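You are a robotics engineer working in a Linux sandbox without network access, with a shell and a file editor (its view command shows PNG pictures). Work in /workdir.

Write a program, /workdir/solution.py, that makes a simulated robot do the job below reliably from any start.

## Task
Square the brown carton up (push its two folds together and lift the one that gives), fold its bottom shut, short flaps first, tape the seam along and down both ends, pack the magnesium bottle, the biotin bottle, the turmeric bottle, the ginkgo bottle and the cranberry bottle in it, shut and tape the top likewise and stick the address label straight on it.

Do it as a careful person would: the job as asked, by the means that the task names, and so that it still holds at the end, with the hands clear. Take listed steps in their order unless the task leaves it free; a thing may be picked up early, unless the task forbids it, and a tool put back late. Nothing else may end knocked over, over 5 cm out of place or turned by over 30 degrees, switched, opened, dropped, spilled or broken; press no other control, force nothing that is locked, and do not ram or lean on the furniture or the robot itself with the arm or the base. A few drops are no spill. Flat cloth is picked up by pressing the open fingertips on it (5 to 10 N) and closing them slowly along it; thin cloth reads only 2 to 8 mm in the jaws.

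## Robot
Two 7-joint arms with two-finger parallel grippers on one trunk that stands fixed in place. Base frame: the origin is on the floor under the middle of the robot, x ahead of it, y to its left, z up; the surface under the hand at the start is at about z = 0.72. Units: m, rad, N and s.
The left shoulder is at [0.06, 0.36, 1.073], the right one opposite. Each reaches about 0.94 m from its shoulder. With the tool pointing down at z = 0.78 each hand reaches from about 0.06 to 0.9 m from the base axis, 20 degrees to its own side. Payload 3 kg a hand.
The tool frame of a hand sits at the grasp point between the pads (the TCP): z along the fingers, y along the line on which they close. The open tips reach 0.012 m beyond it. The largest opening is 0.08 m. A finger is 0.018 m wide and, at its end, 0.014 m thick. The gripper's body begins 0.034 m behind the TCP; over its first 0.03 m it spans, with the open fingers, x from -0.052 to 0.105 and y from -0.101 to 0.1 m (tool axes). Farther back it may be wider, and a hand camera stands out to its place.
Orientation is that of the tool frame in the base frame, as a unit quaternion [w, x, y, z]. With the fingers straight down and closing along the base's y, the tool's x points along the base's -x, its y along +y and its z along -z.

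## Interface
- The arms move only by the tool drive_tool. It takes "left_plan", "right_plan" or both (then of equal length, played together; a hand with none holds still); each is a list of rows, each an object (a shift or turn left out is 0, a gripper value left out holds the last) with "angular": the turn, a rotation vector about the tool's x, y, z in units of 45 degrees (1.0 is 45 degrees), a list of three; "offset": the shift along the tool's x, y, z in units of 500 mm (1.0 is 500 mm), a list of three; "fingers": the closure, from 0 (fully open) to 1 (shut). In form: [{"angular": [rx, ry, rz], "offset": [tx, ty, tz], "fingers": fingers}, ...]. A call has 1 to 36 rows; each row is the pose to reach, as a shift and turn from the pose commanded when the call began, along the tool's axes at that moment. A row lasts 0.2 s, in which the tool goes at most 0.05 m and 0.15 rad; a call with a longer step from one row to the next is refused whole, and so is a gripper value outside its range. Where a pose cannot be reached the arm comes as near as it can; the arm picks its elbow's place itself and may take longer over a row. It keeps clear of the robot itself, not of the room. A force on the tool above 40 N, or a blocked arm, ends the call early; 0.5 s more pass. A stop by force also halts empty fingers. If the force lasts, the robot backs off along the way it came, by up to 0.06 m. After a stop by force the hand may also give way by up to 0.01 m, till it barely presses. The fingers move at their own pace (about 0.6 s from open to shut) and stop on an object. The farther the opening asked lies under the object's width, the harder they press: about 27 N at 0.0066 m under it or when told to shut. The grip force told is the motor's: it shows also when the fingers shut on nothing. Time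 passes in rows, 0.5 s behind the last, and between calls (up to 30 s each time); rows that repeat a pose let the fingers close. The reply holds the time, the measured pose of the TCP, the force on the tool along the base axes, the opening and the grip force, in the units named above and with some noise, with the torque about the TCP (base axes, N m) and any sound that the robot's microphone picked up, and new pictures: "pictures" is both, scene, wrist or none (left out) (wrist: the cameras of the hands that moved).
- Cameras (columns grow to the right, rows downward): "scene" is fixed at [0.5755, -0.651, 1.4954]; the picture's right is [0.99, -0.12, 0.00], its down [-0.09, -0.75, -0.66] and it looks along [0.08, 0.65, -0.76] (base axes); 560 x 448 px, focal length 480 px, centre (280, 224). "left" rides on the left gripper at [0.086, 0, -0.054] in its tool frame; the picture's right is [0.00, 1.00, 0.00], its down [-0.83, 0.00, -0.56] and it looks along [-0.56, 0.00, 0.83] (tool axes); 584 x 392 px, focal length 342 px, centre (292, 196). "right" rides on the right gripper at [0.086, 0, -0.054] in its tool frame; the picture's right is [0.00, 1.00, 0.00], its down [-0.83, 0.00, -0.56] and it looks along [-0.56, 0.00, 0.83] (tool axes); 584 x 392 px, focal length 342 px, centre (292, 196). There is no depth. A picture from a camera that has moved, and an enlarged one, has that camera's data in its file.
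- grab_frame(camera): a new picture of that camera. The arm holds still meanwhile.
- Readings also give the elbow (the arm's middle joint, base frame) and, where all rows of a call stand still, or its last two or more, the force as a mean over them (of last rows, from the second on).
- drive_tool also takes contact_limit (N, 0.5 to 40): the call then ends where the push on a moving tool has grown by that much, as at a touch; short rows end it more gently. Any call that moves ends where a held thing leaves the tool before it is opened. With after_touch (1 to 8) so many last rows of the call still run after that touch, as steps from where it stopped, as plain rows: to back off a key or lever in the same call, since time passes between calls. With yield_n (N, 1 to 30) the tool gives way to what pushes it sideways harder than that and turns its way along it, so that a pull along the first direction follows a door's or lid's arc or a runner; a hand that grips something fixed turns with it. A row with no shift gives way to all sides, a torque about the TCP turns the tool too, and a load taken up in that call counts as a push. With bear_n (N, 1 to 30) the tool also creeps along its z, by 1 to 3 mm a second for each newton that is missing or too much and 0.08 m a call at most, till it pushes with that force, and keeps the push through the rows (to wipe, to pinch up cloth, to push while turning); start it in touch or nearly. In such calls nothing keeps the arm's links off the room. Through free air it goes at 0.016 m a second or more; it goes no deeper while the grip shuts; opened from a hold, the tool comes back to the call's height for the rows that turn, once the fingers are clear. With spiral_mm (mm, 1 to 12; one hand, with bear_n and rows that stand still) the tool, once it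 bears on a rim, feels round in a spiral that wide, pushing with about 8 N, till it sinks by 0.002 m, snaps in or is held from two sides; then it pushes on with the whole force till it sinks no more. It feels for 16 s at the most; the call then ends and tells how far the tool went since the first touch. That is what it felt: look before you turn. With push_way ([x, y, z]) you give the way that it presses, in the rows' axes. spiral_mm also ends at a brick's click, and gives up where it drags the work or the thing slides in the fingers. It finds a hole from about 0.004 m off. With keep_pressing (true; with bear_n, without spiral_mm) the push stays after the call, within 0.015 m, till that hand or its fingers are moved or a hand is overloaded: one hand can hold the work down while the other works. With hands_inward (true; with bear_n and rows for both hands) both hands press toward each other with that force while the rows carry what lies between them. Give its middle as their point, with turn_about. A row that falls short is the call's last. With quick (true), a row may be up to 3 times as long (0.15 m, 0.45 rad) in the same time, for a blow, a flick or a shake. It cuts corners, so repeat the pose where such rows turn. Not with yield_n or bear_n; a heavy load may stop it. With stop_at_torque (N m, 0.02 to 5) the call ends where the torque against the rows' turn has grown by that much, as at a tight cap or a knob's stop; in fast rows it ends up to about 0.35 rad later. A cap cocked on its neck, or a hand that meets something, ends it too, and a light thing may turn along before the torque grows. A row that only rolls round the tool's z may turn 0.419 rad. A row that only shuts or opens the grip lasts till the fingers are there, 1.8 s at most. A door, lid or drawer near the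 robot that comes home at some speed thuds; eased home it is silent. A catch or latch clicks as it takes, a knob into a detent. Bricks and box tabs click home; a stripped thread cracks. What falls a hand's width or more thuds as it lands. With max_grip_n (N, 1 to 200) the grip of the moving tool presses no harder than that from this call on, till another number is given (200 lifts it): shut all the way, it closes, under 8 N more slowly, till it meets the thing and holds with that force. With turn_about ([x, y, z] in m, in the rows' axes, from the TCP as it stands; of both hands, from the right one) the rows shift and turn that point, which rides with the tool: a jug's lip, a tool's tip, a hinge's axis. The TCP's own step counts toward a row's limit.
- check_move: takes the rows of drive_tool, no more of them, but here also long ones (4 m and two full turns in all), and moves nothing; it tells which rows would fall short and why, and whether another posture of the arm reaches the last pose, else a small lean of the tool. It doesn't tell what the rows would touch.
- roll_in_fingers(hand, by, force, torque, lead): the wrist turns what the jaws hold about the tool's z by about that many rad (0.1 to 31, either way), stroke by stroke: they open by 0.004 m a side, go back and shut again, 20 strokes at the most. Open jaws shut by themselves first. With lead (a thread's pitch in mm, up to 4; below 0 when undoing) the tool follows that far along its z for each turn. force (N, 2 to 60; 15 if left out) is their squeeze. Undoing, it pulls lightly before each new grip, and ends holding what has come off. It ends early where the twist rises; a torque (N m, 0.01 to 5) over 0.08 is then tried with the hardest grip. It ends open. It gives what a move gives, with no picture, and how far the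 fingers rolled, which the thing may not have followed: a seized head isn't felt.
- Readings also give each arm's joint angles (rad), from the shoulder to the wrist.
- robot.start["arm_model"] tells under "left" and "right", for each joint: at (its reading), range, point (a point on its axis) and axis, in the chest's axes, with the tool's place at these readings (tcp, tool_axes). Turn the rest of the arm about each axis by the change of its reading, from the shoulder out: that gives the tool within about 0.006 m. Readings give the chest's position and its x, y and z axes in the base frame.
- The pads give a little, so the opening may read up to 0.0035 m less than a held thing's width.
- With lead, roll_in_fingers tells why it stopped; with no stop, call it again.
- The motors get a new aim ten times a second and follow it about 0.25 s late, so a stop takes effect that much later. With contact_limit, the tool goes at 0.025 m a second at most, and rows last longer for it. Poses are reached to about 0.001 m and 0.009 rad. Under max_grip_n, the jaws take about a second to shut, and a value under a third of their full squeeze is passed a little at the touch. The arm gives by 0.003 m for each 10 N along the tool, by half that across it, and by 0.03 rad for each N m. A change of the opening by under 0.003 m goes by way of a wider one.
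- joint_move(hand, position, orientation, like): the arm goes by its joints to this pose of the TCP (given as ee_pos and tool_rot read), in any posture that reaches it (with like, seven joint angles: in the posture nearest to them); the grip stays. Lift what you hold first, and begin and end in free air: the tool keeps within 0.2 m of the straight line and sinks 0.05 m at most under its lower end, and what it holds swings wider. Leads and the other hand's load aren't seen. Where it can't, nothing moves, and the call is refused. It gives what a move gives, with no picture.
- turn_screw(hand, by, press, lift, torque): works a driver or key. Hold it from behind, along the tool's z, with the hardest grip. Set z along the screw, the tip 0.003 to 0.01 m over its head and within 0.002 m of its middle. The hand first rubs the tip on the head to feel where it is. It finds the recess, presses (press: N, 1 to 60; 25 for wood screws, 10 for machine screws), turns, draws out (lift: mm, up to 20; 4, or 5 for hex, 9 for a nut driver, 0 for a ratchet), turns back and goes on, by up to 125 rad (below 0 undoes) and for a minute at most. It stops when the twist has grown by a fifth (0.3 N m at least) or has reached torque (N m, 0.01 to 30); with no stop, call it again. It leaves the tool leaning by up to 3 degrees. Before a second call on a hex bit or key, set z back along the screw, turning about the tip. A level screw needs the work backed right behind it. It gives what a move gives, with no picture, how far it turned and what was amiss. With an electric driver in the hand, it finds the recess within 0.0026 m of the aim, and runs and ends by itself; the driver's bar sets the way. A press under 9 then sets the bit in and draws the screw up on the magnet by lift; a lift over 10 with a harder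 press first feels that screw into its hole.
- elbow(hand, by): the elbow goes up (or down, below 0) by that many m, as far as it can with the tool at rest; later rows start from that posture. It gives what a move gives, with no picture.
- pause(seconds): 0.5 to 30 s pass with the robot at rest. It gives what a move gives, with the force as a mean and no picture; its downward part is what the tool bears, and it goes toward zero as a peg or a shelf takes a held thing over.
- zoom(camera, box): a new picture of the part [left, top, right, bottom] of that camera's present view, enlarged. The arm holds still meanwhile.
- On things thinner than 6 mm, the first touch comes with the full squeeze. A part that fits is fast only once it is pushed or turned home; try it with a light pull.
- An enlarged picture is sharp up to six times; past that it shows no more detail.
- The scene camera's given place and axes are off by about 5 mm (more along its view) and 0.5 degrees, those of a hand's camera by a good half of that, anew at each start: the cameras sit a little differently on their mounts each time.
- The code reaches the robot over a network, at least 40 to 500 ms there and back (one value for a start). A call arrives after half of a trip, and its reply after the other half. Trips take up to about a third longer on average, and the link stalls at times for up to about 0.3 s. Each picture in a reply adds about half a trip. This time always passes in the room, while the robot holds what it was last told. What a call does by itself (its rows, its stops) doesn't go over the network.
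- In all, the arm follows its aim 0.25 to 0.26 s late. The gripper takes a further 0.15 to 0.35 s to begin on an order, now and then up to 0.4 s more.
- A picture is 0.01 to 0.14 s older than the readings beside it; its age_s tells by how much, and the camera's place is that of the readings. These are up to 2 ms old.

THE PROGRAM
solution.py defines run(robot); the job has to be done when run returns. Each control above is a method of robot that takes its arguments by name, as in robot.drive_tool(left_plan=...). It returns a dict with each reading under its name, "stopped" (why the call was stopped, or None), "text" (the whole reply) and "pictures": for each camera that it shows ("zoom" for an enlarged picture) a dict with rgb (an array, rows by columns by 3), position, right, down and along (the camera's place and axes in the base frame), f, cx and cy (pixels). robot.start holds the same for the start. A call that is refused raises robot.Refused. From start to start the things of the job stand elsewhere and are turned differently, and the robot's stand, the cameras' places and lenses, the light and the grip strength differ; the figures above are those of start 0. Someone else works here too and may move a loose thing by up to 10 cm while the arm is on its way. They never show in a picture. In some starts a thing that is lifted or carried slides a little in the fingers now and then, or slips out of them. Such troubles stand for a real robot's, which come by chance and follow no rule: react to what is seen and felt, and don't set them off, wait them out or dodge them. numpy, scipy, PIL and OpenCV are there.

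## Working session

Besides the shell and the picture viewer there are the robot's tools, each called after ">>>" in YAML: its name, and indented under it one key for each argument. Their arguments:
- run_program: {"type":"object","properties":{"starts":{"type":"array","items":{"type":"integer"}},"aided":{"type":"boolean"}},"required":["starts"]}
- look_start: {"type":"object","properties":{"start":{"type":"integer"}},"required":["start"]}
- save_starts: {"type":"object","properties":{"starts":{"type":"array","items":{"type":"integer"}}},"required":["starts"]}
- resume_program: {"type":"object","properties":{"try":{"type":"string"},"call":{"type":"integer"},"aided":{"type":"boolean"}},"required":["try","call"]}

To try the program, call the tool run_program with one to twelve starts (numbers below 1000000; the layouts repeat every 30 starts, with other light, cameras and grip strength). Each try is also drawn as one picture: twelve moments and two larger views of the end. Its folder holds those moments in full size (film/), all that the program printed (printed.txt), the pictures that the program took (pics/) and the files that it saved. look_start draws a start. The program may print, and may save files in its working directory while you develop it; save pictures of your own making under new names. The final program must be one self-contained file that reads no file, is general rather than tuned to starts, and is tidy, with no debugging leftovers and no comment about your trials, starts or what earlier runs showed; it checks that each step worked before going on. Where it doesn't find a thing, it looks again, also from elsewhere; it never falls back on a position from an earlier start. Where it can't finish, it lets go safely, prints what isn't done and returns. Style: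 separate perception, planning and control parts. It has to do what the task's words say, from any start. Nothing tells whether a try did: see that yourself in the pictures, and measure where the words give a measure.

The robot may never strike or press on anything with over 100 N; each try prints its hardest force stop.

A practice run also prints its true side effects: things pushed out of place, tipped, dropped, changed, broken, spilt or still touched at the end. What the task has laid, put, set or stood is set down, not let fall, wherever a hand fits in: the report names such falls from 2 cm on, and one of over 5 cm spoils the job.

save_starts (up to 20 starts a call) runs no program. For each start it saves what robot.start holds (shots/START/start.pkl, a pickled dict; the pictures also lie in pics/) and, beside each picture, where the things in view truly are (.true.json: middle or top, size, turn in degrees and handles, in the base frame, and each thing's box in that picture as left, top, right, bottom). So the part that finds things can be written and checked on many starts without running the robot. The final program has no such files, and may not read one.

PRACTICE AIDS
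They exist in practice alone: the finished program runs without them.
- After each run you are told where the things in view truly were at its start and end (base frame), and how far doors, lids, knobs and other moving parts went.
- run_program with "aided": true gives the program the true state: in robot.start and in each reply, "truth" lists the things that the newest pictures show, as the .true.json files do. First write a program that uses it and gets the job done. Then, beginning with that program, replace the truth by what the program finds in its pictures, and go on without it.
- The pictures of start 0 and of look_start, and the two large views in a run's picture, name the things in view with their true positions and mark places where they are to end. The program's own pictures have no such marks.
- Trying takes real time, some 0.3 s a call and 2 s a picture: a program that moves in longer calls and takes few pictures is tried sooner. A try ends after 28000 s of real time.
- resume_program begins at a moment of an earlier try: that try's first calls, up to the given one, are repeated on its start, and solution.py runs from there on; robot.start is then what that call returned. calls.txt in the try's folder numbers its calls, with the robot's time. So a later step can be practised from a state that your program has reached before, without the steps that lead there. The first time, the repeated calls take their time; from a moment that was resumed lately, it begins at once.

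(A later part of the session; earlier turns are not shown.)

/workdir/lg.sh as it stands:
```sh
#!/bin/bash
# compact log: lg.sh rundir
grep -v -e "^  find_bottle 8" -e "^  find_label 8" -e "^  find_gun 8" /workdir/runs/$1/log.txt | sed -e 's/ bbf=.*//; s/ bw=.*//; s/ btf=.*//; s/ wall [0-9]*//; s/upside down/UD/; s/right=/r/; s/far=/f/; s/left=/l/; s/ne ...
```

>>> resume_program:
  try: "071_start15"
  call: 72
  aided: true

```text
start 15: the program ran to its end; ended at 293 s after 99 calls; force stops 0; side effects: order turmeric was dropped, not set down; order ginkgo was dropped, not set down; turmeric bottle was let fall 6 cm into its place; ginkgo bottle was let fall 12 cm into its place; picture: runs/075_start15/film.png
truly, at the start (base frame, m): brown carton middle [0.735, -0.06, 0.722], turned -90.0 degrees; magnesium bottle middle [0.625, 0.125, 0.764], turned -80.0 degrees; brown carton inside top [0.685, -0.06, 0.798], turned -90.0 degrees; biotin bottle middle [0.655, 0.21, 0.758], turned -105.0 degrees; turmeric bottle middle [0.715, 0.125, 0.763], turned -65.0 degrees; ginkgo bottle middle [0.755, 0.21, 0.761], turned -90.0 degrees; cranberry bottle middle [0.805, 0.125, 0.762], turned -98.0 degrees; address label middle [0.93, 0.165, 0.795], turned -90.0 degrees; brown carton back bottom flap middle [0.641, -0.21, 0.731], turned to 0.0 degrees (shut 90.0, open 0.0); brown carton right bottom flap middle [0.645, -0.24, 0.724], turned to -0.0 degrees (shut 90.0, open 0.0); display hook middle [0.721, 0.363, 0.755], turned -90.0 degrees; brown carton back wall middle [0.735, -0.21, 0.731], turned to 178.0 degrees (shut 90.0, open 0.0); brown carton right wall middle [0.735, -0.24, 0.724], turned to 2.0 degrees (shut 90.0, open 0.0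); stand post middle [0.815, 0.375, 0.809], turned -90.0 degrees; display hook middle [0.721, 0.415, 0.755], turned -90.0 degrees; brown carton front bottom flap middle [0.641, -0.06, 0.722], turned to 0.0 degrees (shut 90.0, open 0.0)
truly, at the end (base frame, m): brown carton middle [0.735, -0.06, 0.722], turned -90.0 degrees; magnesium bottle middle [0.625, 0.125, 0.764], turned -80.0 degrees; brown carton inside top [0.685, -0.06, 0.798], turned -90.0 degrees; biotin bottle middle [0.726, 0.15, 0.741], turned -91.0 degrees; turmeric bottle middle [0.7, 0.201, 0.763], turned 172.0 degrees; ginkgo bottle middle [0.797, 0.191, 0.743], turned -164.0 degrees; cranberry bottle middle [0.864, 0.211, 0.743], turned -1.0 degrees; address label middle [0.93, 0.165, 0.795], turned -90.0 degrees; brown carton left bottom flap middle [0.645, -0.03, 0.728], turned to 0.0 degrees (shut 90.0, open 0.0); brown carton left wall middle [0.735, -0.03, 0.728], turned to 2.0 degrees (shut 90.0, open 0.0); brown carton front bottom flap middle [0.641, -0.06, 0.722], turned to 0.0 degrees (shut 90.0, open 0.0); stand post middle [0.815, 0.375, 0.809], turned -90.0 degrees; display hook middle [0.721, 0.363, 0.755], turned -90.0 degrees; brown carton left top flap middle [0.825, -0.03, 0.728], turned to 0.0 degrees (shut 90.0, open 0.0)
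truly, parts that move: brown carton back bottom flap turns from 90 (shut) to 0 (open) degrees: 0 at the start, 0 to 0 on the way, 0 at the end; brown carton right bottom flap turns from 90 (shut) to 0 (open) degrees: -0 at the start, -0 to -0 on the way, -0 at the end; brown carton back wall turns from 90 (shut) to 0 (open) degrees: 178 at the start, 178 to 178 on the way, 178 at the end; brown carton right wall turns from 90 (shut) to 0 (open) degrees: 2 at the start, 2 to 2 on the way, 2 at the end; brown carton front bottom flap turns from 90 (shut) to 0 (open) degrees: 0 at the start, 0 to 0 on the way, 0 at the end; brown carton left top flap turns from 90 (shut) to 0 (open) degrees: 0 at the start, 0 to 0 on the way, 0 at the end; brown carton left wall turns from 90 (shut) to 0 (open) degrees: 2 at the start, 2 to 2 on the way, 2 at the end; brown carton left bottom flap turns from 90 (shut) to 0 (open) degrees: 0 at the start, 0 to 0 on the way, 0 at the end
```

```bash
cd /workdir; ./lg.sh 075_start15 200
```

```text
  find_bottle 204 magnesium x=0.626 y=0.125 yaw=0 stance=upright err [ 1. -0.]
  find_bottle 208 biotin x=0.852 y=0.088 yaw=-9 stance=lying err [-2. -0.]
  find_bottle 212 turmeric x=0.658 y=0.273 yaw=59 stance=lying err [ 2. -1.]
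  find_bottle 216 ginkgo x=0.782 y=0.186 yaw=-74 stance=lying err [ 1. -1.]
  find_bottle 220 cranberry x=0.865 y=0.209 yaw=89 stance=lying err [ 1. -2.]
  find_bottle 224 turmeric x=0.657 y=0.273 yaw=59 stance=lying err [ 1. -1.]
  TEXT 231 raise_bottle:1849 left hand out of reach, approached as far as the arm can: row 6 (row 6: joint 1, 7 at its end (1 is at the shoulder); short by 0.001 m and 0.087 rad)
after 234 turmeric x=0.680 y=0.160 yaw=0 stance=upright
  find_bottle 237 turmeric x=0.700 y=0.200 yaw=0 stance=upright err [ 1. -0.]
  find_bottle 241 turmeric x=0.699 y=0.199 yaw=0 stance=upright err [ 0. -1.]
TRUTH 0
  find_bottle 245 biotin x=0.855 y=0.088 yaw=-2 stance=lying err [ 1. -0.]
after 254 biotin x=0.736 y=0.120 yaw=-2 stance=lying
  find_bottle 259 ginkgo x=0.782 y=0.186 yaw=-75 stance=lying err [ 1. -1.]
TR there is no room to take the ginkgo
  find_bottle 264 cranberry x=0.865 y=0.209 yaw=94 stance=lying err [ 1. -2.]
TR there is no room to take the cranberry
  find_bottle 269 biotin x=0.736 y=0.122 yaw=3 stance=lying err [-0.  2.]
after 278 biotin x=0.728 y=0.124 yaw=3 stance=lying
  find_bottle 283 ginkgo x=0.798 y=0.192 yaw=-94 stance=lying err [1. 1.]
TR there is no room to take the ginkgo
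  find_bottle 288 cranberry x=0.866 y=0.210 yaw=93 stance=lying err [ 2. -1.]
TR there is no room to take the cranberry
  find_bottle 293 biotin x=0.727 y=0.150 yaw=-0 stance=lying err [1. 0.]
TR there is no room to take the biotin
  find_bottle 298 ginkgo x=0.796 y=0.191 yaw=-76 stance=lying err [-1. -0.]
TR there is no room to take the ginkgo
```

```bash
cd /workdir; wc -l dev/src/*.py; cat mk.sh; cat dev/hook.py; cat dev/src/00_base.py dev/src/10_things.py
```

```text
  106 dev/src/00_base.py
  135 dev/src/10_things.py
  423 dev/src/15_perception.py
  419 dev/src/20_planning.py
  173 dev/src/30_control.py
  760 dev/src/40_job.py
 2016 total
#!/bin/bash
# mk.sh final | mk.sh "{cfg}"
cd /workdir
if [ "$1" = final ]; then cat dev/src/*.py > solution.py
else (cat dev/src/*.py; echo "_CFG=${1:-dict()}"; cat dev/hook.py; [ -n "$2" ] && cat $2) > solution.py; fi
python3 -m pyflakes solution.py 2>/dev/null | head; python3 -m py_compile solution.py; wc -l solution.py

# ---- dev hook
import pickle as _pk, os as _os, time as _time, traceback as _tb, json as _json
from PIL import Image as _Im
_L=open('log.txt','w')
_print=print
def log(*a): _print(*a,file=_L,flush=True)
def print(*a): _print(*a); log('PRINT',*a)
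np.set_printoptions(precision=3,suppress=True,linewidth=200)
class _Rob:
    def __init__(s,r): s._r=r; s.n=0; s.start=r.start; s.Refused=r.Refused; s.truth={}; s.t=0; s.C=open('trace.txt','w')
    def __getattr__(s,k):
        f=getattr(s._r,k)
        def g(**kw):
            fr=[x for x in _tb.extract_stack() if x.name in Job.__dict__ or x.name in Roller.__dict__]
            where='%s:%d'%(fr[-1].name,fr[-1].lineno) if fr else ''
            try: r=f(**kw)
            except s.Refused as e: log('REFUSED',where,str(e)[:200]); raise
            s.n+=1; s.t=r.get('time_s',s.t)
            if r.get('truth'): s.truth={t['name']:t for t in r['truth']}
            if 'left_ee_pos' in r:
                ex=[l for l in r['text'].split('\n') if not l.startswith(('left_','right_','time_s','chest','stops so far','left joints','right joints','pictures'))]
                print_=lambda *a:_print(*a,file=s.C,flush=True)
                print_(s.n,'%.0f'%s.t,k[:5],where,*['%s %s F%s g%.4f q%s'%(h[0].upper(),np.round(r[h+'_ee_pos'],4),np.round(r[h+'_wrist_force'],1),r[h+'_finger_gap'],np.round(r[h+'_joint angles'],1)) for h in HANDS if h+'_plan' in kw or kw.get('hand')==h],'|',' '.join(ex)[:260])
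                ex=[l for l in ex if 'as much as was asked' not in l and l not in('heard: rip','heard: rip, rip')]
                if ex and k=='drive_tool': log('  TEXT',s.n,where,' '.join(ex)[:260])
            return r
        return g
def _fmt(c): return ' '.join('%s=%s'%(k,v if isinstance(v,str) else '%.3f'%v if k in 'xyz' else '%.0f'%v) for k,v in c.items()) if c else str(c)
_view=Job.view
def _v(s,hand):
    v=_view(s,hand); r=s.arms.robot; _Im.fromarray(v.rgb.astype(np.uint8)).save('v%03d.png'%r.n)
    _pk.dump(dict(told=tuple(v.told),f=v.focal,c=v.centre,hand=hand,grey=v.camera.grey,mount=v.camera.mount,hands={h:tuple(s.arms.pose(h).opened(s.arms.gap(h))) for h in HANDS},truth=r.truth,carton=s.carton,expected=s.expected),open('v%03d.pkl'%r.n,'wb'))
    return v
Job.view=_v
_tc=track_carton
def track_carton(views,guesses):
    c,sup=_tc(views,guesses); T=_R.truth
    tr=' '.join(sorted('%s=%.0f'%(''.join(w[0] for w in n.split()[2:]),t['now']) for n,t in T.items() if 'now' in t and abs(t['now'])>2.5 and 'carton' in n))
    k=T.get('brown carton'); e=''
    if k and c:
        F=carton_frame(c); d=min((F.point(vec(s*WIDTH/2*cos(c['corner']),s*(WIDTH/2*sin(c['corner'])+CARD/2),0))-k['centre'] for s in (1,-1)),key=np.linalg.norm); e='err %s %.0f'%((d*1000).round(0),wrap(c['yaw']-k['yaw'],90))
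    log('  see',_R.n,_fmt(c).replace('stance=',''),'sup %.2f'%sup,e,tr); return c,sup
def _wrap(name,tn):
    f=globals()[name]
    def g(views,*a):
        r=f(views,*a); t=_R.truth.get(tn(*a)); log('  '+name,_R.n,tn(*a),_fmt(r),'err %s'%((vec(r['x'],r['y'])-t['centre'][:2])*1000).round(0) if r and t else t and t['centre'] or ''); return r
    globals()[name]=g
_wrap('find_gun',lambda:'red tape gun'); _wrap('find_bottle',lambda b,*a:b.name+' bottle'); _wrap('find_label',lambda *a:'address label')
_ns=Job.next_step
def _plain(o):
    if isinstance(o,Pose): return ('POSE',)+tuple(o)
    if isinstance(o,Camera): return ('CAM',o.__dict__)
    if isinstance(o,Bottle): return ('BOT',o.name)
    if isinstance(o,dict): return {k:_plain(v) for k,v in o.items()}
    return o
def _rich(o):
    if isinstance(o,tuple) and o and isinstance(o[0],str):
        if o[0]=='POSE': return Pose(*o[1:])
        if o[0]=='CAM': c=Camera(o[1]['hand']); c.__dict__.update(o[1]); return c
        if o[0]=='BOT': return next(b for b in BOTTLES if b.name==o[1])
    if isinstance(o,dict): return {k:_rich(v) for k,v in o.items()}
    return o
def _n(s):
    st=_ns(s); r=s.arms.robot; nm=st and st.__name__
    log('STEP',nm,'call',r.n,'t=%.0f'%r.t,'wall %.0f'%(_time.time()-_T0))
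    _pk.dump({k:_plain(v) for k,v in s.__dict__.items() if k!='arms'},open('state%d.pkl'%r.n,'wb'))
    if nm in _CFG.get('stop',[]) or max(s.tries.values(),default=0)>_CFG.get('maxtries',99) or s.tries.get('trouble',0)>_CFG.get('maxtrouble',99): raise SystemError
    return st
Job.next_step=_n
_ra=Roller.follow
def _r(s,path,trim):
    n=_R.n; trim=_ra(s,path,trim); log('  roll',n,_R.n-n,len(path),(trim*1000).round(0),'grip %.0f'%s.arms.reply['right_grasp_force']); return trim
Roller.follow=_r
_gs=find_gun_seat
def find_gun_seat(v,h):
    r=_gs(v,h); t=_R.truth.get('red tape gun'); log('  seat',_R.n,r and {k:round(float(x),4) for k,x in r.items()},(h.local(t['centre'])*1000).round(1) if t else ''); return r
_run=run
def run(robot):
    global _R,_T0
    _R=_Rob(robot); _T0=_time.time()
    if _CFG.get('state'):
        def sv(s):
            s.__dict__.update(_rich(_pk.load(open(_CFG['state'],'rb')))); s.tries=Counter(); _R.n=_CFG.get('n',int(_CFG['state'].split('state')[-1][:-4])); exec(_CFG.get('pre',''),{**globals(),'s':s})
        Job.survey=sv
    try: _run(_R)
    except SystemError: log('STOPPED by dev')
    except Exception: log(_tb.format_exc()[-1500:]); raise
    log('END t=%.0f calls %d wall %.0f'%(_R.t,_R.n,_time.time()-_T0))
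"""Set up a flat carton, tape its bottom, pack five bottles, tape its top and label it.

The parts: geometry, the things of the job, perception (pictures to places), planning (places to
paths of the hands), control (paths to calls of the robot) and the job, which runs and checks each step.
Lengths are in metres and angles in degrees; places are in the base frame unless said otherwise.
"""
from collections import Counter
from typing import NamedTuple, Optional

import cv2
import numpy as np
from scipy.spatial.transform import Rotation

# ======================================================================================== geometry

X, Y, Z = np.eye(3)
HANDS = ("left", "right")
SIDE = {"left": 1, "right": -1}


def vec(*values):
    return np.array(values, float)


def unit(v):
    return np.asarray(v, float) / np.linalg.norm(v)


def cos(degrees):
    return np.cos(np.radians(degrees))


def sin(degrees):
    return np.sin(np.radians(degrees))


def wrap(degrees, period=360):
    """The same angle, brought as near to zero as its period allows."""
    return (degrees + period / 2) % period - period / 2


def turn(axis, degrees):
    return Rotation.from_rotvec(unit(axis) * np.radians(degrees)).as_matrix()


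def rotation_between(start, end):
    """The rotation vector (rad, in the axes of start) that leads from one orientation to another."""
    return Rotation.from_matrix(start.T @ end).as_rotvec()


def axes(z, x):
    """The orientation with this z axis and its x axis as near to x as can be."""
    z = unit(z)
    x = unit(x - z * (x @ z))
    return np.column_stack([x, np.cross(z, x), z])


class Pose(NamedTuple):
    """A frame; for a hand also the opening of its fingers (None leaves them as they are)."""
    p: np.ndarray
    R: np.ndarray
    gap: Optional[float] = None

    def moved(self, shift):
        return self._replace(p=self.p + shift)

    def opened(self, gap):
        return self._replace(gap=gap)

    def at_height(self, z):
        return self._replace(p=vec(self.p[0], self.p[1], z))

    def point(self, local):
        return self.p + np.asarray(local) @ self.R.T

    def local(self, point):
        return (np.asarray(point) - self.p) @ self.R

    def inverse(self):
        return Pose(-self.p @ self.R, self.R.T)

    def __matmul__(self, other):
        return Pose(self.point(other.p), self.R @ other.R, other.gap)


def level(x, y, z, yaw):
    return Pose(vec(x, y, z), turn(Z, yaw))


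def box(corner, a, b, c):
    """The eight corners of the box spanned by three edges."""
    return np.array([corner + i * a + j * b + k * c for i in (0, 1) for j in (0, 1) for k in (0, 1)])


def block(xs, ys, zs):
    return np.array([(x, y, z) for x in xs for y in ys for z in zs], float)


def drum(x, y, radius, low, high, sides=24):
    """The corners of an upright prism that stands for a cylinder."""
    angles = np.arange(sides) * 360 / sides
    return np.array([(x + radius * cos(a), y + radius * sin(a), z) for z in (low, high) for a in angles])


DOWN = axes(-Z, -X)

# =========================================================================== the things of the job
# A shape is a list of convex solids, each given by its corners; a state is a dict of named numbers.

TABLE = 0.72
LENGTH, WIDTH, WALL, FLAP, CARD = 0.21, 0.15, 0.111, 0.0757, 0.0034
SIDE_WALL, END_WALL = (WIDTH + CARD) / 2, (LENGTH + CARD) / 2
SHORT_DROP, SLOT = 0.004, 0.0035
FLAPS = ("right", "far", "left", "near")
LYING, UPSIDE_DOWN, ON_END, UPRIGHT = "lying", "upside down", "on end", "upright"


def new_carton(stance, x, y, yaw, corner=90.0, **flaps):
    """The state of the carton. Its flaps are those of the end being worked on: 0 is open, 90 shut."""
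    return {"stance": stance, "x": x, "y": y, "yaw": yaw, "corner": corner, **dict.fromkeys(FLAPS, 0.0), **flaps}


def place_of(thing, z=TABLE):
    return level(thing["x"], thing["y"], z, thing.get("yaw", 0.0))


def carton_frame(carton):
    """The middle of the walls: x along the long ones, z toward the flaps being worked on."""
    corner = carton["corner"]
    if carton["stance"] == LYING:
        local = Pose(vec(0, -WIDTH / 2 * cos(corner), CARD + WIDTH / 2 * sin(corner)), axes(-X, -Y))
    elif carton["stance"] == ON_END:
        local = Pose((LENGTH / 2 + CARD) * Z, axes(-X, Z) @ turn(Z, 90 - corner))
    else:
        local = Pose((WALL / 2 + (FLAP if carton["stance"] == UPSIDE_DOWN else CARD / 2)) * Z, np.eye(3))
    return place_of(carton) @ local


def rim_frame(carton):
    """The middle of the hinges of the long flaps."""
    return carton_frame(carton) @ Pose(WALL / 2 * Z, np.eye(3))


def lid_frame(carton):
    """The middle of the outer face of the shut flaps."""
    return rim_frame(carton).moved(CARD / 2 * Z)


def carton_shape(carton):
    across = WIDTH * vec(cos(carton["corner"]), sin(carton["corner"]), 0)
    start = -(LENGTH * X + across) / 2
    other_end = 0.0 if carton["stance"] in (LYING, UPSIDE_DOWN) else 90.0
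    panels = []
    for name, edge in zip(FLAPS, (LENGTH * X, across, -LENGTH * X, -across)):
        along = unit(edge)
        out = vec(along[1], -along[0], 0)
        panels.append(box(start - WALL / 2 * Z, edge, CARD * out, WALL * Z))
        for up, angle in ((Z, carton[name]), (-Z, other_end)):
            hinge = start + SLOT * along + CARD / 2 * out + (WALL / 2 - SHORT_DROP * (name in ("far", "near"))) * up
            face = CARD * (out * cos(angle) + up * sin(angle))
            panels.append(box(hinge - face / 2, edge - 2 * SLOT * along, face, FLAP * (up * cos(angle) - out * sin(angle))))
        start = start + edge
    return list(carton_frame(carton).point(panels))


class Bottle(NamedTuple):
    name: str
    width: float
    height: float
    cap_width: float
    cap_colour: str
    band_colour: str

    def frame(self, state):
        """The middle of the bottle's foot, z toward the cap. The place of a lying one is its middle, x toward the cap."""
        if state["stance"] == LYING:
            return place_of(state, TABLE + self.width / 2) @ Pose(-self.height / 2 * X, turn(Y, 90))
        return place_of(state)

    def shape(self, state):
        cap = drum(0, 0, self.cap_width / 2, self.height - 0.016, self.height)
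        body = drum(0, 0, self.width / 2 - 0.0006, 0.002, self.height - 0.027)
        shoulder = drum(0, 0, 0.4 * self.width, 0.0, self.height - 0.021)
        return [self.frame(state).point(solid) for solid in (cap, np.vstack([body, shoulder]))]

    def coat(self):
        """Points of its surface with their normals, in its frame: on the band, beside the band and on the cap."""
        def side(width, heights):
            around = drum(0, 0, 1, 0, 0, 16)[:16]
            return np.vstack([np.hstack([around * width / 2 + z * Z, around]) for z in heights])

        top = np.hstack([drum(0, 0, 0.35 * self.cap_width, self.height, self.height, 6), np.tile(Z, (12, 1))])
        return (side(self.width, self.height * vec(0.24, 0.35, 0.47, 0.58)), side(self.width, self.height * vec(0.05, 0.14, 0.67, 0.72)),
                np.vstack([side(self.cap_width, self.height - vec(0.004, 0.011)), top]))


BOTTLES = (Bottle("magnesium", 0.048, 0.088, 0.040, "pale", "blue"),
           Bottle("biotin", 0.042, 0.076, 0.034, "pale", "pink"),
           Bottle("turmeric", 0.048, 0.086, 0.040, "black", "orange"),
           Bottle("ginkgo", 0.045, 0.082, 0.0375, "green", "green"),
           Bottle("cranberry", 0.045, 0.084, 0.0375, "red", "red"))

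# The tape gun lies on its side, x from the handle toward the roller.
GUN_HANDLE = block((-0.153, -0.024), (-0.027, -0.007), (0.014, 0.044))
GUN_ROLL, GUN_ROLL_RADIUS, GUN_HUB_RADIUS, GUN_HUB_TOP = vec(0.035, 0.010), 0.055, 0.037, 0.056
GUN_GRIP = Pose(vec(-0.03, -0.017, 0.032), DOWN)


def gun_shape(gun):
    """The red parts of the tape gun."""
    hub = drum(*GUN_ROLL, GUN_HUB_RADIUS, GUN_HUB_TOP - 0.002, GUN_HUB_TOP)
    return [place_of(gun).point(part) for part in (GUN_HANDLE, hub)]


def seat_shift(seat):
    """In the tool's frame: how a held thing has pivoted between the pads and sunk along the fingers."""
    return Pose(vec(0, seat["aside"], seat["sink"]), turn(Y, seat["pivot"]))


# The label's x runs along it, away from the end that stands out over the feeder's peel bar.
LABEL_LENGTH, LABEL_WIDTH, LABEL_ON_FEEDER = 0.114, 0.076, TABLE + 0.075


def label_shape(label):
    sheet = block((-LABEL_LENGTH / 2, LABEL_LENGTH / 2), (-LABEL_WIDTH / 2, LABEL_WIDTH / 2), (0,))
    return [place_of(label, label["z"]).point(sheet)]


def feeder_shape(label):
    return [place_of(label).point(block((-0.04, 0.09), (-0.055, 0.055), (0, LABEL_ON_FEEDER - TABLE)))]


def hand_shape(pose):
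    """The fingers and the body of a gripper."""
    parts = [block((-0.032, 0.032), (-0.102, 0.102), (-0.11, -0.036))]
    for side in (1, -1):
        pad = side * (pose.gap / 2 + vec(-0.002, 0.018))
        root = side * (pose.gap / 2 + vec(0.0, 0.05))
        parts.append(np.vstack([block((-0.011, 0.011), pad, (0.014,)), block((-0.016, 0.016), root, (-0.036,))]))
    return [pose.point(part) for part in parts]
```

```bash
cd /workdir; cat dev/src/15_perception.py
```

```text
# ====================================================================================== perception

CELL = 0.004
MAP_X, MAP_Y = np.arange(0.40, 1.08, CELL), np.arange(-0.70, 0.44, CELL)


def ramp(value, zero, one):
    return np.clip((value - zero) / (one - zero), 0, 1)


# How well a pixel fits a colour, from log(red/green), log(green/blue) and log brightness against the table.
COLOURS = {
    "card": lambda a, b, v: ramp(a + b, .15, .33) * ramp(a + b, 1.35, 1.05) * ramp(b - .5 * a, -.02, .06) * ramp(a, 0, .06),
    "orange": lambda a, b, v: ramp(a + b, .2, .7) * ramp(b - .5 * a, -.02, .06) * ramp(a, 0, .06),
    "red": lambda a, b, v: ramp(a - 1.3 * np.abs(b), .1, .35),
    "green": lambda a, b, v: ramp(-a, .05, .18) * ramp(b, 0, .12),
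    "blue": lambda a, b, v: ramp(-a - b, .12, .3) * ramp(-b, .06, .15),
    "pink": lambda a, b, v: ramp(a, .06, .18) * ramp(-b, .01, .08) * ramp(a, .8, .55),
    "grey": lambda a, b, v: ramp(np.hypot(a, b), .18, .1),
    "pale": lambda a, b, v: ramp(np.hypot(a, b), .18, .1) * ramp(v, -1.2, .3),
    "white": lambda a, b, v: ramp(np.hypot(a, b), .3, .18) * ramp(v, -.1, .3),
    "black": lambda a, b, v: ramp(np.hypot(a, b), .22, .12) * ramp(v, -.5, -.9),
}


class Camera:
    """What has been learnt about a hand camera: the table's grey in it, and how it sits on its mount."""
    MOUNT = {"tx": .003, "ty": .003, "tz": .003, "rx": .3, "ry": .3, "rz": .3}

    def __init__(self, hand):
        self.hand = hand
        self.grey = None
        self.mount = {hand + name: 0.0 for name in self.MOUNT}

    def offset(self, trial):
        values = [trial.get(name, value) for name, value in self.mount.items()]
        return Pose(vec(*values[:3]), Rotation.from_rotvec(values[3:], degrees=True).as_matrix())


class View:
    """A picture with its camera's place; what the grippers hide is left out."""

    def __init__(self, picture, camera, hands):
        self.camera = camera
        self.told = Pose(np.array(picture["position"]), np.column_stack([picture[k] for k in ("right", "down", "along")]))
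        self.focal, self.centre = picture["f"], vec(picture["cx"], picture["cy"]) - 0.5
        self.rgb = picture["rgb"].astype(np.float32)
        self.size = self.rgb.shape[:2]
        self.log = np.log(cv2.GaussianBlur(self.rgb, (0, 0), 0.8) + 4)
        self.maps = {}
        parts = [part for hand, pose in hands.items() for part in hand_shape(pose)[hand == camera.hand:]]
        self.clear = 1.0 - self.silhouette(parts)
        if camera.grey is None:
            camera.grey = self._table_grey()

    def _table_grey(self):
        pixels = self.log[self.clear > 0][::7]
        pixels = pixels[pixels[:, 1] > np.percentile(pixels[:, 1], 35)]
        tint = np.zeros(2)
        for reach in (0.25, 0.12, 0.06):
            chroma = -np.diff(pixels, axis=1)
            near = np.linalg.norm(chroma - tint, axis=1) < reach
            tint = np.median(chroma[near], axis=0)
        return np.median(pixels[near, 1]) + vec(tint[0], 0, -tint[1])

    def colour(self, name):
        if name not in self.maps:
            r, g, b = np.moveaxis(self.log - self.camera.grey, 2, 0)
            self.maps[name] = COLOURS[name](r - g, g - b, (r + g + b) / 3).astype(np.float32)
        return self.maps[name]

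    def project(self, points, trial=None):
        local = (self.told @ self.camera.offset(trial or {})).local(points)
        return self.centre + self.focal * local[..., :2] / np.maximum(local[..., 2:], 0.005)

    def silhouette(self, shape, shrink=1):
        mask = np.zeros((self.size[0] // shrink, self.size[1] // shrink), np.uint8)
        pixels = ((self.project(np.vstack(shape)) + 0.5) / shrink - 0.5) * 16
        for corners in np.split(pixels.astype(np.int32), np.cumsum([len(solid) for solid in shape])[:-1]):
            cv2.fillConvexPoly(mask, cv2.convexHull(corners), 1, cv2.LINE_8, 4)
        return mask.astype(np.float32)

    @staticmethod
    def read(image, pixels):
        """The image's values at a table of pixels; zero beyond its border."""
        pixels = np.asarray(pixels, np.float32)
        return cv2.remap(image, pixels[..., 0], pixels[..., 1], cv2.INTER_LINEAR)

    def outline(self, shape, spacing=4):
        """Points on the shape's silhouette, as weights of its corners, and the outward normals there."""
        corners = self.project(np.vstack(shape))
        weights, normals, first = [], [], 0
        for solid in shape:
            hull = first + cv2.convexHull(corners[first:first + len(solid)].astype(np.float32), returnPoints=False)[:, 0]
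            first += len(solid)
            for i, j in zip(hull, np.roll(hull, -1)):
                edge = corners[j] - corners[i]
                count = min(int(np.linalg.norm(edge) / spacing + 0.7), 200)
                for t in (np.arange(count) + 0.5) / max(count, 1):
                    weights.append(np.zeros(len(corners)))
                    weights[-1][[i, j]] = 1 - t, t
                    normals.append(unit((edge[1], -edge[0])))
        weights, normals = np.reshape(weights, (-1, len(corners))), np.reshape(normals, (-1, 2))
        if not len(weights):
            return weights, normals
        probes = (weights @ corners)[:, None] + normals[:, None] * vec(-5, 1.5, 5)[:, None]
        keep = (self.read(self.clear, probes).min(1) > 0.99) & (self.read(self.silhouette(shape), probes)[:, 1:].max(1) < 0.6)
        return weights[keep], normals[keep]

    def edges(self, pixels, normals, colour, reach):
        """How far along each normal the thing's edge lies, and whether one was found."""
        def profile(image, offsets):
            return self.read(image, pixels[:, None] + normals[:, None] * offsets[..., None])

        offsets = np.arange(-reach - 3, reach + 4.0)
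        values = profile(self.colour(colour), offsets)[..., None] if colour else 2.5 * profile(self.log, offsets)
        inside = (values[:, :-6] + values[:, 1:-5] + values[:, 2:-4]) / 3
        outside = (values[:, 4:-2] + values[:, 5:-1] + values[:, 6:]) / 3
        contrast = (inside - outside)[..., 0] if colour else np.linalg.norm(inside - outside, axis=2)
        best = np.argmax(contrast * (1 - 0.5 * (offsets[3:-3] / reach) ** 2), axis=1)
        rough = offsets[3:-3][best]
        rgb = profile(self.rgb, rough[:, None] + np.arange(-2.75, 3, 0.5))
        inner, outer = rgb[:, :2].mean(1, keepdims=True), rgb[:, -2:].mean(1, keepdims=True)
        share = ((rgb - outer) * (inner - outer)).sum(2) / (((inner - outer) ** 2).sum(2) + 1e-6)
        return rough - 3 + 0.5 * np.clip(share, 0, 1).sum(1), contrast[np.arange(len(best)), best] > 0.35


def fit(shape_of, guess, spread, views, colour, reaches=(10, 6, 4, 3, 3)):
    """Adjust the numbers named in spread, which tells how unsure each is, till the outline lies on the edges seen.

    Gives the state and the share of its outline that the pictures bear out.
    """
    names, sigma = list(spread), vec(*spread.values())
    state, support = dict(guess), 0.0
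    for reach in reaches:
        shape = shape_of(state)
        trials = [state] + [{**state, name: state[name] + 0.01 * spread[name]} for name in names]
        corners = [np.vstack(shape_of(trial)) for trial in trials]
        normal, pull = np.eye(len(names)), vec(*(guess[name] - state[name] for name in names)) / sigma
        seen = agreed = 0
        for view in views:
            weights, normals = view.outline(shape)
            if not len(weights):
                continue
            pixels = np.array([view.project(weights @ points, trial) for points, trial in zip(corners, trials)])
            misfit, found = view.edges(pixels[0], normals, colour, reach)
            slope = ((pixels[1:] - pixels[0]) * normals).sum(2) / 0.01
            trust = 0.25 * found / (1 + (misfit / (0.35 * reach)) ** 2) ** 2
            normal += (slope * trust) @ slope.T
            pull += (slope * trust) @ misfit
            seen += len(weights)
            agreed += np.sum(found & (np.abs(misfit) < 2))
        for name, change in zip(names, np.linalg.solve(normal, pull) * sigma):
            state[name] += change
        support = agreed / max(seen, 20)
    return state, support


def climb(shape_of, guess, steps, views, colour):
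    """Adjust the numbers named in steps, coarsely, till the silhouette covers most of the colour and little else."""
    gains = [cv2.resize((view.colour(colour) - 0.5) * view.clear, None, fx=0.25, fy=0.25, interpolation=cv2.INTER_AREA)
             for view in views]

    def score(state):
        shape = shape_of(state)
        return (sum(np.sum(view.silhouette(shape, 4) * gain) for view, gain in zip(views, gains))
                - 3 * sum(abs(state[name] - guess[name]) / step for name, step in steps.items()))

    state, best = guess, score(guess)
    for scale in (1, 0.5, 0.25):
        for _ in range(12):
            trials = [{**state, name: state[name] + k * scale * step} for name, step in steps.items() for k in (-2, -1, 1, 2)]
            scores = [score(trial) for trial in trials]
            if max(scores) <= best:
                break
            state, best = trials[int(np.argmax(scores))], max(scores)
    return state


def ground_map(views, colour, z, nearer=0.0):
    """How well the pictures show this colour at each place of the level plane at height z; 0.25 where unseen.

    With nearer, each place is looked at so much closer to the camera, on the face of what may stand there.
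    """
    places = np.dstack([*np.meshgrid(MAP_X, MAP_Y, indexing="ij"), np.full((len(MAP_X), len(MAP_Y)), z)])
    total, count = 0.0025, 0.01
    for view in views:
        toward = (view.told.p - places) * (X + Y)
        pixels = view.project(places + nearer * toward / (np.linalg.norm(toward, axis=2, keepdims=True) + 1e-6))
        total = total + view.read(view.colour(colour) * view.clear, pixels)
        count = count + view.read(view.clear, pixels)
    return total / count


def patch(xs, ys, step=0.008):
    """Points that fill a rectangle."""
    return np.array([(x, y) for x in np.linspace(*xs, int(np.ptp(xs) / step) + 1)
                     for y in np.linspace(*ys, int(np.ptp(ys) / step) + 1)])


def ring(radius, centre=(0, 0), count=12):
    return drum(*centre, radius, 0, 0, count)[:count, :2]


def scan(layers, yaws=(0,)):
    """For each place and turn, how well a pattern fits; a layer is a ground map, points of the pattern and a weight."""
    margin = int(0.32 / CELL)
    scores = np.zeros((len(yaws), len(MAP_X), len(MAP_Y)), np.float32)
    for ground, points, weight in layers:
        padded = np.pad(ground.astype(np.float32), margin) * weight / len(points)
        for score, yaw in zip(scores, yaws):
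            for i, j in np.rint(points @ turn(Z, yaw)[:2, :2].T / CELL).astype(int) + margin:
                score += padded[i:i + len(MAP_X), j:j + len(MAP_Y)]
    return scores


def best_place(scores, yaws=(0,)):
    k, i, j = np.unravel_index(np.argmax(scores), scores.shape)
    return {"x": MAP_X[i], "y": MAP_Y[j], "yaw": float(yaws[k])}, scores[k, i, j]


def peaks(scores, yaws, count):
    """The best places that lie well apart."""
    places = []
    for _ in range(count):
        places.append(best_place(scores, yaws)[0])
        scores = scores * (np.hypot(MAP_X[:, None] - places[-1]["x"], MAP_Y - places[-1]["y"]) > 0.027)
    return places


PLACE = {"x": 0.02, "y": 0.02, "yaw": 5.0}


def find_flat_carton(views):
    card, yaws = ground_map(views, "card", TABLE + 0.008), np.arange(-60, 61, 4)
    around = np.vstack([patch((x, x), (-0.25, 0.1), 0.02) for x in (-0.145, 0.145)]
                       + [patch((-0.12, 0.12), (y, y), 0.02) for y in (-0.27, 0.12)])
    place, _ = best_place(scan([(card, patch((-0.12, 0.12), (-0.245, 0.095), 0.024), 1), (card, around, -0.7)], yaws), yaws)
    carton, support = fit(carton_shape, new_carton(LYING, **place, corner=2.0), PLACE, views, "card")
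    return carton if support > 0.5 else None


def calibrate(cameras, carton, views):
    """Learn how the cameras sit on their mounts from the flat carton, seen with the hands turned different ways."""
    state, spread = {**carton, "lift": 0.0}, {**PLACE, "lift": 0.003}
    for hand, camera in cameras.items():
        state.update(camera.mount)
        spread.update({hand + name: sigma for name, sigma in Camera.MOUNT.items()})
    state, _ = fit(lambda trial: [panel + trial["lift"] * Z for panel in carton_shape(trial)],
                   state, spread, views, "card", (8, 6, 4, 3, 3, 3))
    for camera in cameras.values():
        camera.mount = {name: state[name] for name in camera.mount}
    return {name: state[name] for name in carton}


def find_gun(views):
    hub, handle = (ground_map(views, "red", TABLE + z) for z in (GUN_HUB_TOP, 0.04))
    yaws = np.arange(-180, 180, 5)
    layers = [(hub, np.vstack([ring(0.012, GUN_ROLL, 4), ring(0.03, GUN_ROLL)]), 0.5), (hub, ring(0.046, GUN_ROLL), -0.3),
              (handle, patch((-0.15, -0.035), (-0.018, -0.018)), 0.5)]
    place, score = best_place(scan(layers, yaws), yaws)
    gun, support = fit(gun_shape, place, PLACE, views, "red")
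    return gun if score > 0.55 and support > 0.5 else None


def find_gun_seat(view, hand):
    """How the tape gun sits in the fingers, from its handle right under that hand's camera."""
    def shape(seat):
        handle = np.maximum(GUN_HANDLE, vec(-0.115, -1, -1))
        return [(hand @ seat_shift(seat) @ GUN_GRIP.inverse()).point(handle)]

    seat = climb(shape, {"aside": 0.0, "sink": 0.0, "pivot": 0.0}, {"sink": 0.004, "pivot": 4.0}, [view], "red")
    seat, support = fit(shape, seat, {"aside": 0.002, "sink": 0.003, "pivot": 4.0}, [view], "red", (14, 8, 4, 3))
    return seat if support > 0.4 else None


def find_label(views, z, yaws, carton=None):
    """The label at this height: anywhere, or on the carton."""
    white, grey = ground_map(views, "white", z), ground_map(views, "grey", z)
    half_x, half_y = LABEL_LENGTH / 2, LABEL_WIDTH / 2

    def border(grow):
        xs, ys = (-half_x - grow, half_x + grow), (-half_y - grow, half_y + grow)
        return np.vstack([patch(xs, (y, y)) for y in ys] + [patch((x, x), ys) for x in xs])

    layers = [(white, border(-0.004), 0.7), (grey, border(-0.02), 0.3), (white, border(0.005), -0.8)]
    allowed = np.hypot(MAP_X[:, None] - carton["x"], MAP_Y - carton["y"]) < 0.11 if carton else 1
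    place, score = best_place(scan(layers, yaws) * allowed, yaws)
    label, support = fit(label_shape, {**place, "z": z}, PLACE, views, "white", (6, 4, 3, 3))
    return label if score > 0.5 and support > 0.5 else None


def clarity(shape, views, shifts):
    """For each shift of the shape, how clear the edges are on which its outline then lies."""
    contrasts = [np.zeros((len(shifts), 5))]
    for view in views:
        weights, normals = view.outline(shape)
        if len(weights):
            pixels = view.project(weights @ np.vstack(shape) + shifts[:, None])
            step = view.read(view.log, pixels + 1.5 * normals) - view.read(view.log, pixels - 1.5 * normals)
            contrasts.append(np.tanh(np.linalg.norm(step, axis=2) / 0.25))
    return np.hstack(contrasts).mean(1)


def likeness(bottle, state, views, shifts):
    """For each shift of this state, how like the bottle the pictures look there, by its colours and its outline."""
    frame, shares = bottle.frame(state), []
    for part, colour, unseen in zip(bottle.coat(), (bottle.band_colour, bottle.band_colour, bottle.cap_colour), (0.6, 0.0, 0.4)):
        points, normals = frame.point(part[:, :3]), part[:, 3:] @ frame.R.T
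        total, count = 0.5 * unseen, 0.5
        for view in views:
            facing = ramp(normals @ unit(view.told.p - points.mean(0)), 0.25, 0.9)
            pixels = view.project(points + shifts[:, None])
            seen = view.read(view.clear, pixels) * facing
            total, count = total + np.sum(view.read(view.colour(colour), pixels) * seen, 1), count + seen.sum(1)
        shares.append(total / count)
    band, beside, cap = shares
    return clarity(bottle.shape(state), views, shifts) * ramp(band - beside, -0.1, 0.6) * ramp(cap, 0.15, 0.6)


def standing_hopes(views, bottle, near):
    """How well the colours suit the bottle standing at each place; near where it is believed, its band may be hidden."""
    radius = bottle.cap_width / 2
    top = ground_map(views, bottle.cap_colour, TABLE + bottle.height)
    cap = scan([(top, np.vstack([ring(0.3 * radius, count=4), ring(0.7 * radius)]), 1)])
    alone = ramp(scan([(top, ring(1.5 * radius), 1)]), 2.0, 0.0)
    band = scan([(ground_map(views, bottle.band_colour, TABLE + z, bottle.width / 2), ring(0.007, count=4), 1 / 3)
                 for z in (0.022, 0.032, 0.042)])
    if near:
        band = np.maximum(band, 0.3 * ramp(np.hypot(MAP_X[:, None] - near["x"], MAP_Y - near["y"]), 0.07, 0.03))
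    return cap * alone * band


def lying_hopes(views, bottle, yaws):
    """How well the colours along its upper side suit the bottle lying at each place and turn."""
    def part(colour, width, low, high):
        points = patch(bottle.height * vec(low - 0.5, high - 0.5), (-0.012, 0.012), 0.008)
        return scan([(ground_map(views, colour, TABLE + (bottle.width + 0.9 * width) / 2), points, 1)], yaws)

    band, foot, shoulder = (part(bottle.band_colour, bottle.width, *span) for span in ((0.22, 0.6), (0.1, 0.1), (0.7, 0.7)))
    return np.maximum(band - (foot + shoulder) / 2, 0) * part(bottle.cap_colour, bottle.cap_width, 0.85, 0.96)


def find_bottle(views, bottle, near=None):
    """Colours tell where the bottle may stand or lie; a closer comparison tells at which of these places it does."""
    yaws, shifts = np.arange(-180, 180, 10), patch((-0.014, 0.014), (-0.014, 0.014), 0.002) @ np.eye(2, 3)
    trials = [{**place, "stance": UPRIGHT} for place in peaks(standing_hopes(views, bottle, near), (0,), 5)]
    trials += [{**place, "yaw": wrap(place["yaw"] + turned), "stance": LYING}
               for place in peaks(lying_hopes(views, bottle, yaws), yaws, 3) for turned in (-15, 0, 15, 165, 180, 195)]
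    found = []
    for trial in trials:
        scores = likeness(bottle, trial, views, shifts)
        dx, dy, _ = shifts[np.argmax(scores)]
        found.append((scores.max(), {**trial, "x": trial["x"] + dx, "y": trial["y"] + dy}))
    score, place = max(found, key=lambda entry: entry[0])
    spread = {"x": 0.005, "y": 0.005, **({"yaw": 8.0} if place["stance"] == LYING else {})}
    place, support = fit(bottle.shape, place, spread, views, None, (4, 3))
    return place if score > 0.3 and support > 0.4 else None


def find_table_edge(views):
    """The x of the table's front edge, from pictures taken above the table."""
    pale = ground_map(views, "pale", TABLE)[:, np.abs(MAP_Y) < 0.4]
    rise = pale[3:] + pale[2:-1] - pale[1:-2] - pale[:-3]
    return MAP_X[1 + np.argmax(np.clip(rise, -0.3, 0.3).mean(1))] + CELL / 2


def bare_table(views):
    """For each place of the map, how much of the table around it is seen to be bare."""
    return scan([(ground_map(views, "grey", TABLE), np.vstack([ring(0.02), ring(0.05)]), 1)])[0]


def with_other_flaps(carton):
    """The standing carton with its flaps in the other ways in which they come to rest."""
    ways = ((88, 25, 25), (88, 50, 50), (88, 90, 90), (88, -80, 40), (88, -80, -80), (0, -80, -80), (0, 0, 0))
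    return [{**carton, "far": short, "near": short, "left": left, "right": right}
            for short, left, right in ways if carton["stance"] in (UPSIDE_DOWN, UPRIGHT)]


def track_carton(views, guesses):
    """The carton's state, sought from each of the guesses in turn, and how well the pictures bear it out."""
    best, best_support = None, 0.0
    for guess in guesses + with_other_flaps(guesses[-1]):
        steps, spread = {"x": 0.016, "y": 0.016, "yaw": 6.0}, {**PLACE, "corner": 4.0}
        if guess["stance"] == LYING:
            steps["corner"] = 8.0
        elif guess["stance"] != ON_END:
            steps.update(dict.fromkeys(FLAPS, 16.0))
            spread.update(dict.fromkeys(FLAPS, 6.0))
        state, support = fit(carton_shape, climb(carton_shape, guess, steps, views, "card"), spread, views, "card")
        if support > best_support + 0.03:
            best, best_support = state, support
        if best_support > 0.74:
            break
    if best and max(best["left"], best["right"]) > 35:
        best.update({name: 88.0 for name in ("far", "near") if best[name] > 45})
    return best, best_support


def taped_share(views, points, facing, aside):
    """The share of these points of a face that look unlike the card to both sides, in the best view."""
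    shares = [0.0]
    for view in views:
        pixels = view.project(np.array([points, points + aside, points - aside]))
        seen = view.read(view.clear, pixels).min(0) > 0.99
        if unit(view.told.p - points.mean(0)) @ facing > 0.2 and seen.mean() > 0.5:
            colours = view.read(view.log, pixels)[:, seen]
            change = colours[0] - colours[1:]
            unlike, redder = np.linalg.norm(change, axis=2).min(0) > 0.15, (change[..., 0] - change[..., 1]).min(0) > 0.05
            shares.append(np.mean(unlike | redder))
    return max(shares)


def bare_parts_of_seam(views, carton):
    """Which of the seam and its two ends show no tape."""
    rim = rim_frame(carton)
    parts = {"along the seam": (np.insert(patch((-0.1, 0.1), (-0.01, 0.01), 0.01), 2, CARD / 2, axis=1), Z)}
    for name, end in (("down the far end", 1), ("down the near end", -1)):
        wall = np.insert(patch((-0.01, 0.01), (-0.034, -0.01), 0.005), 0, end * (END_WALL + CARD / 2), axis=1)
        parts[name] = (wall, end * X)
    return [name for name, (points, facing) in parts.items()
            if taped_share(views, rim.point(points), rim.R @ facing, 0.05 * rim.R[:, 1]) < 0.8]
```

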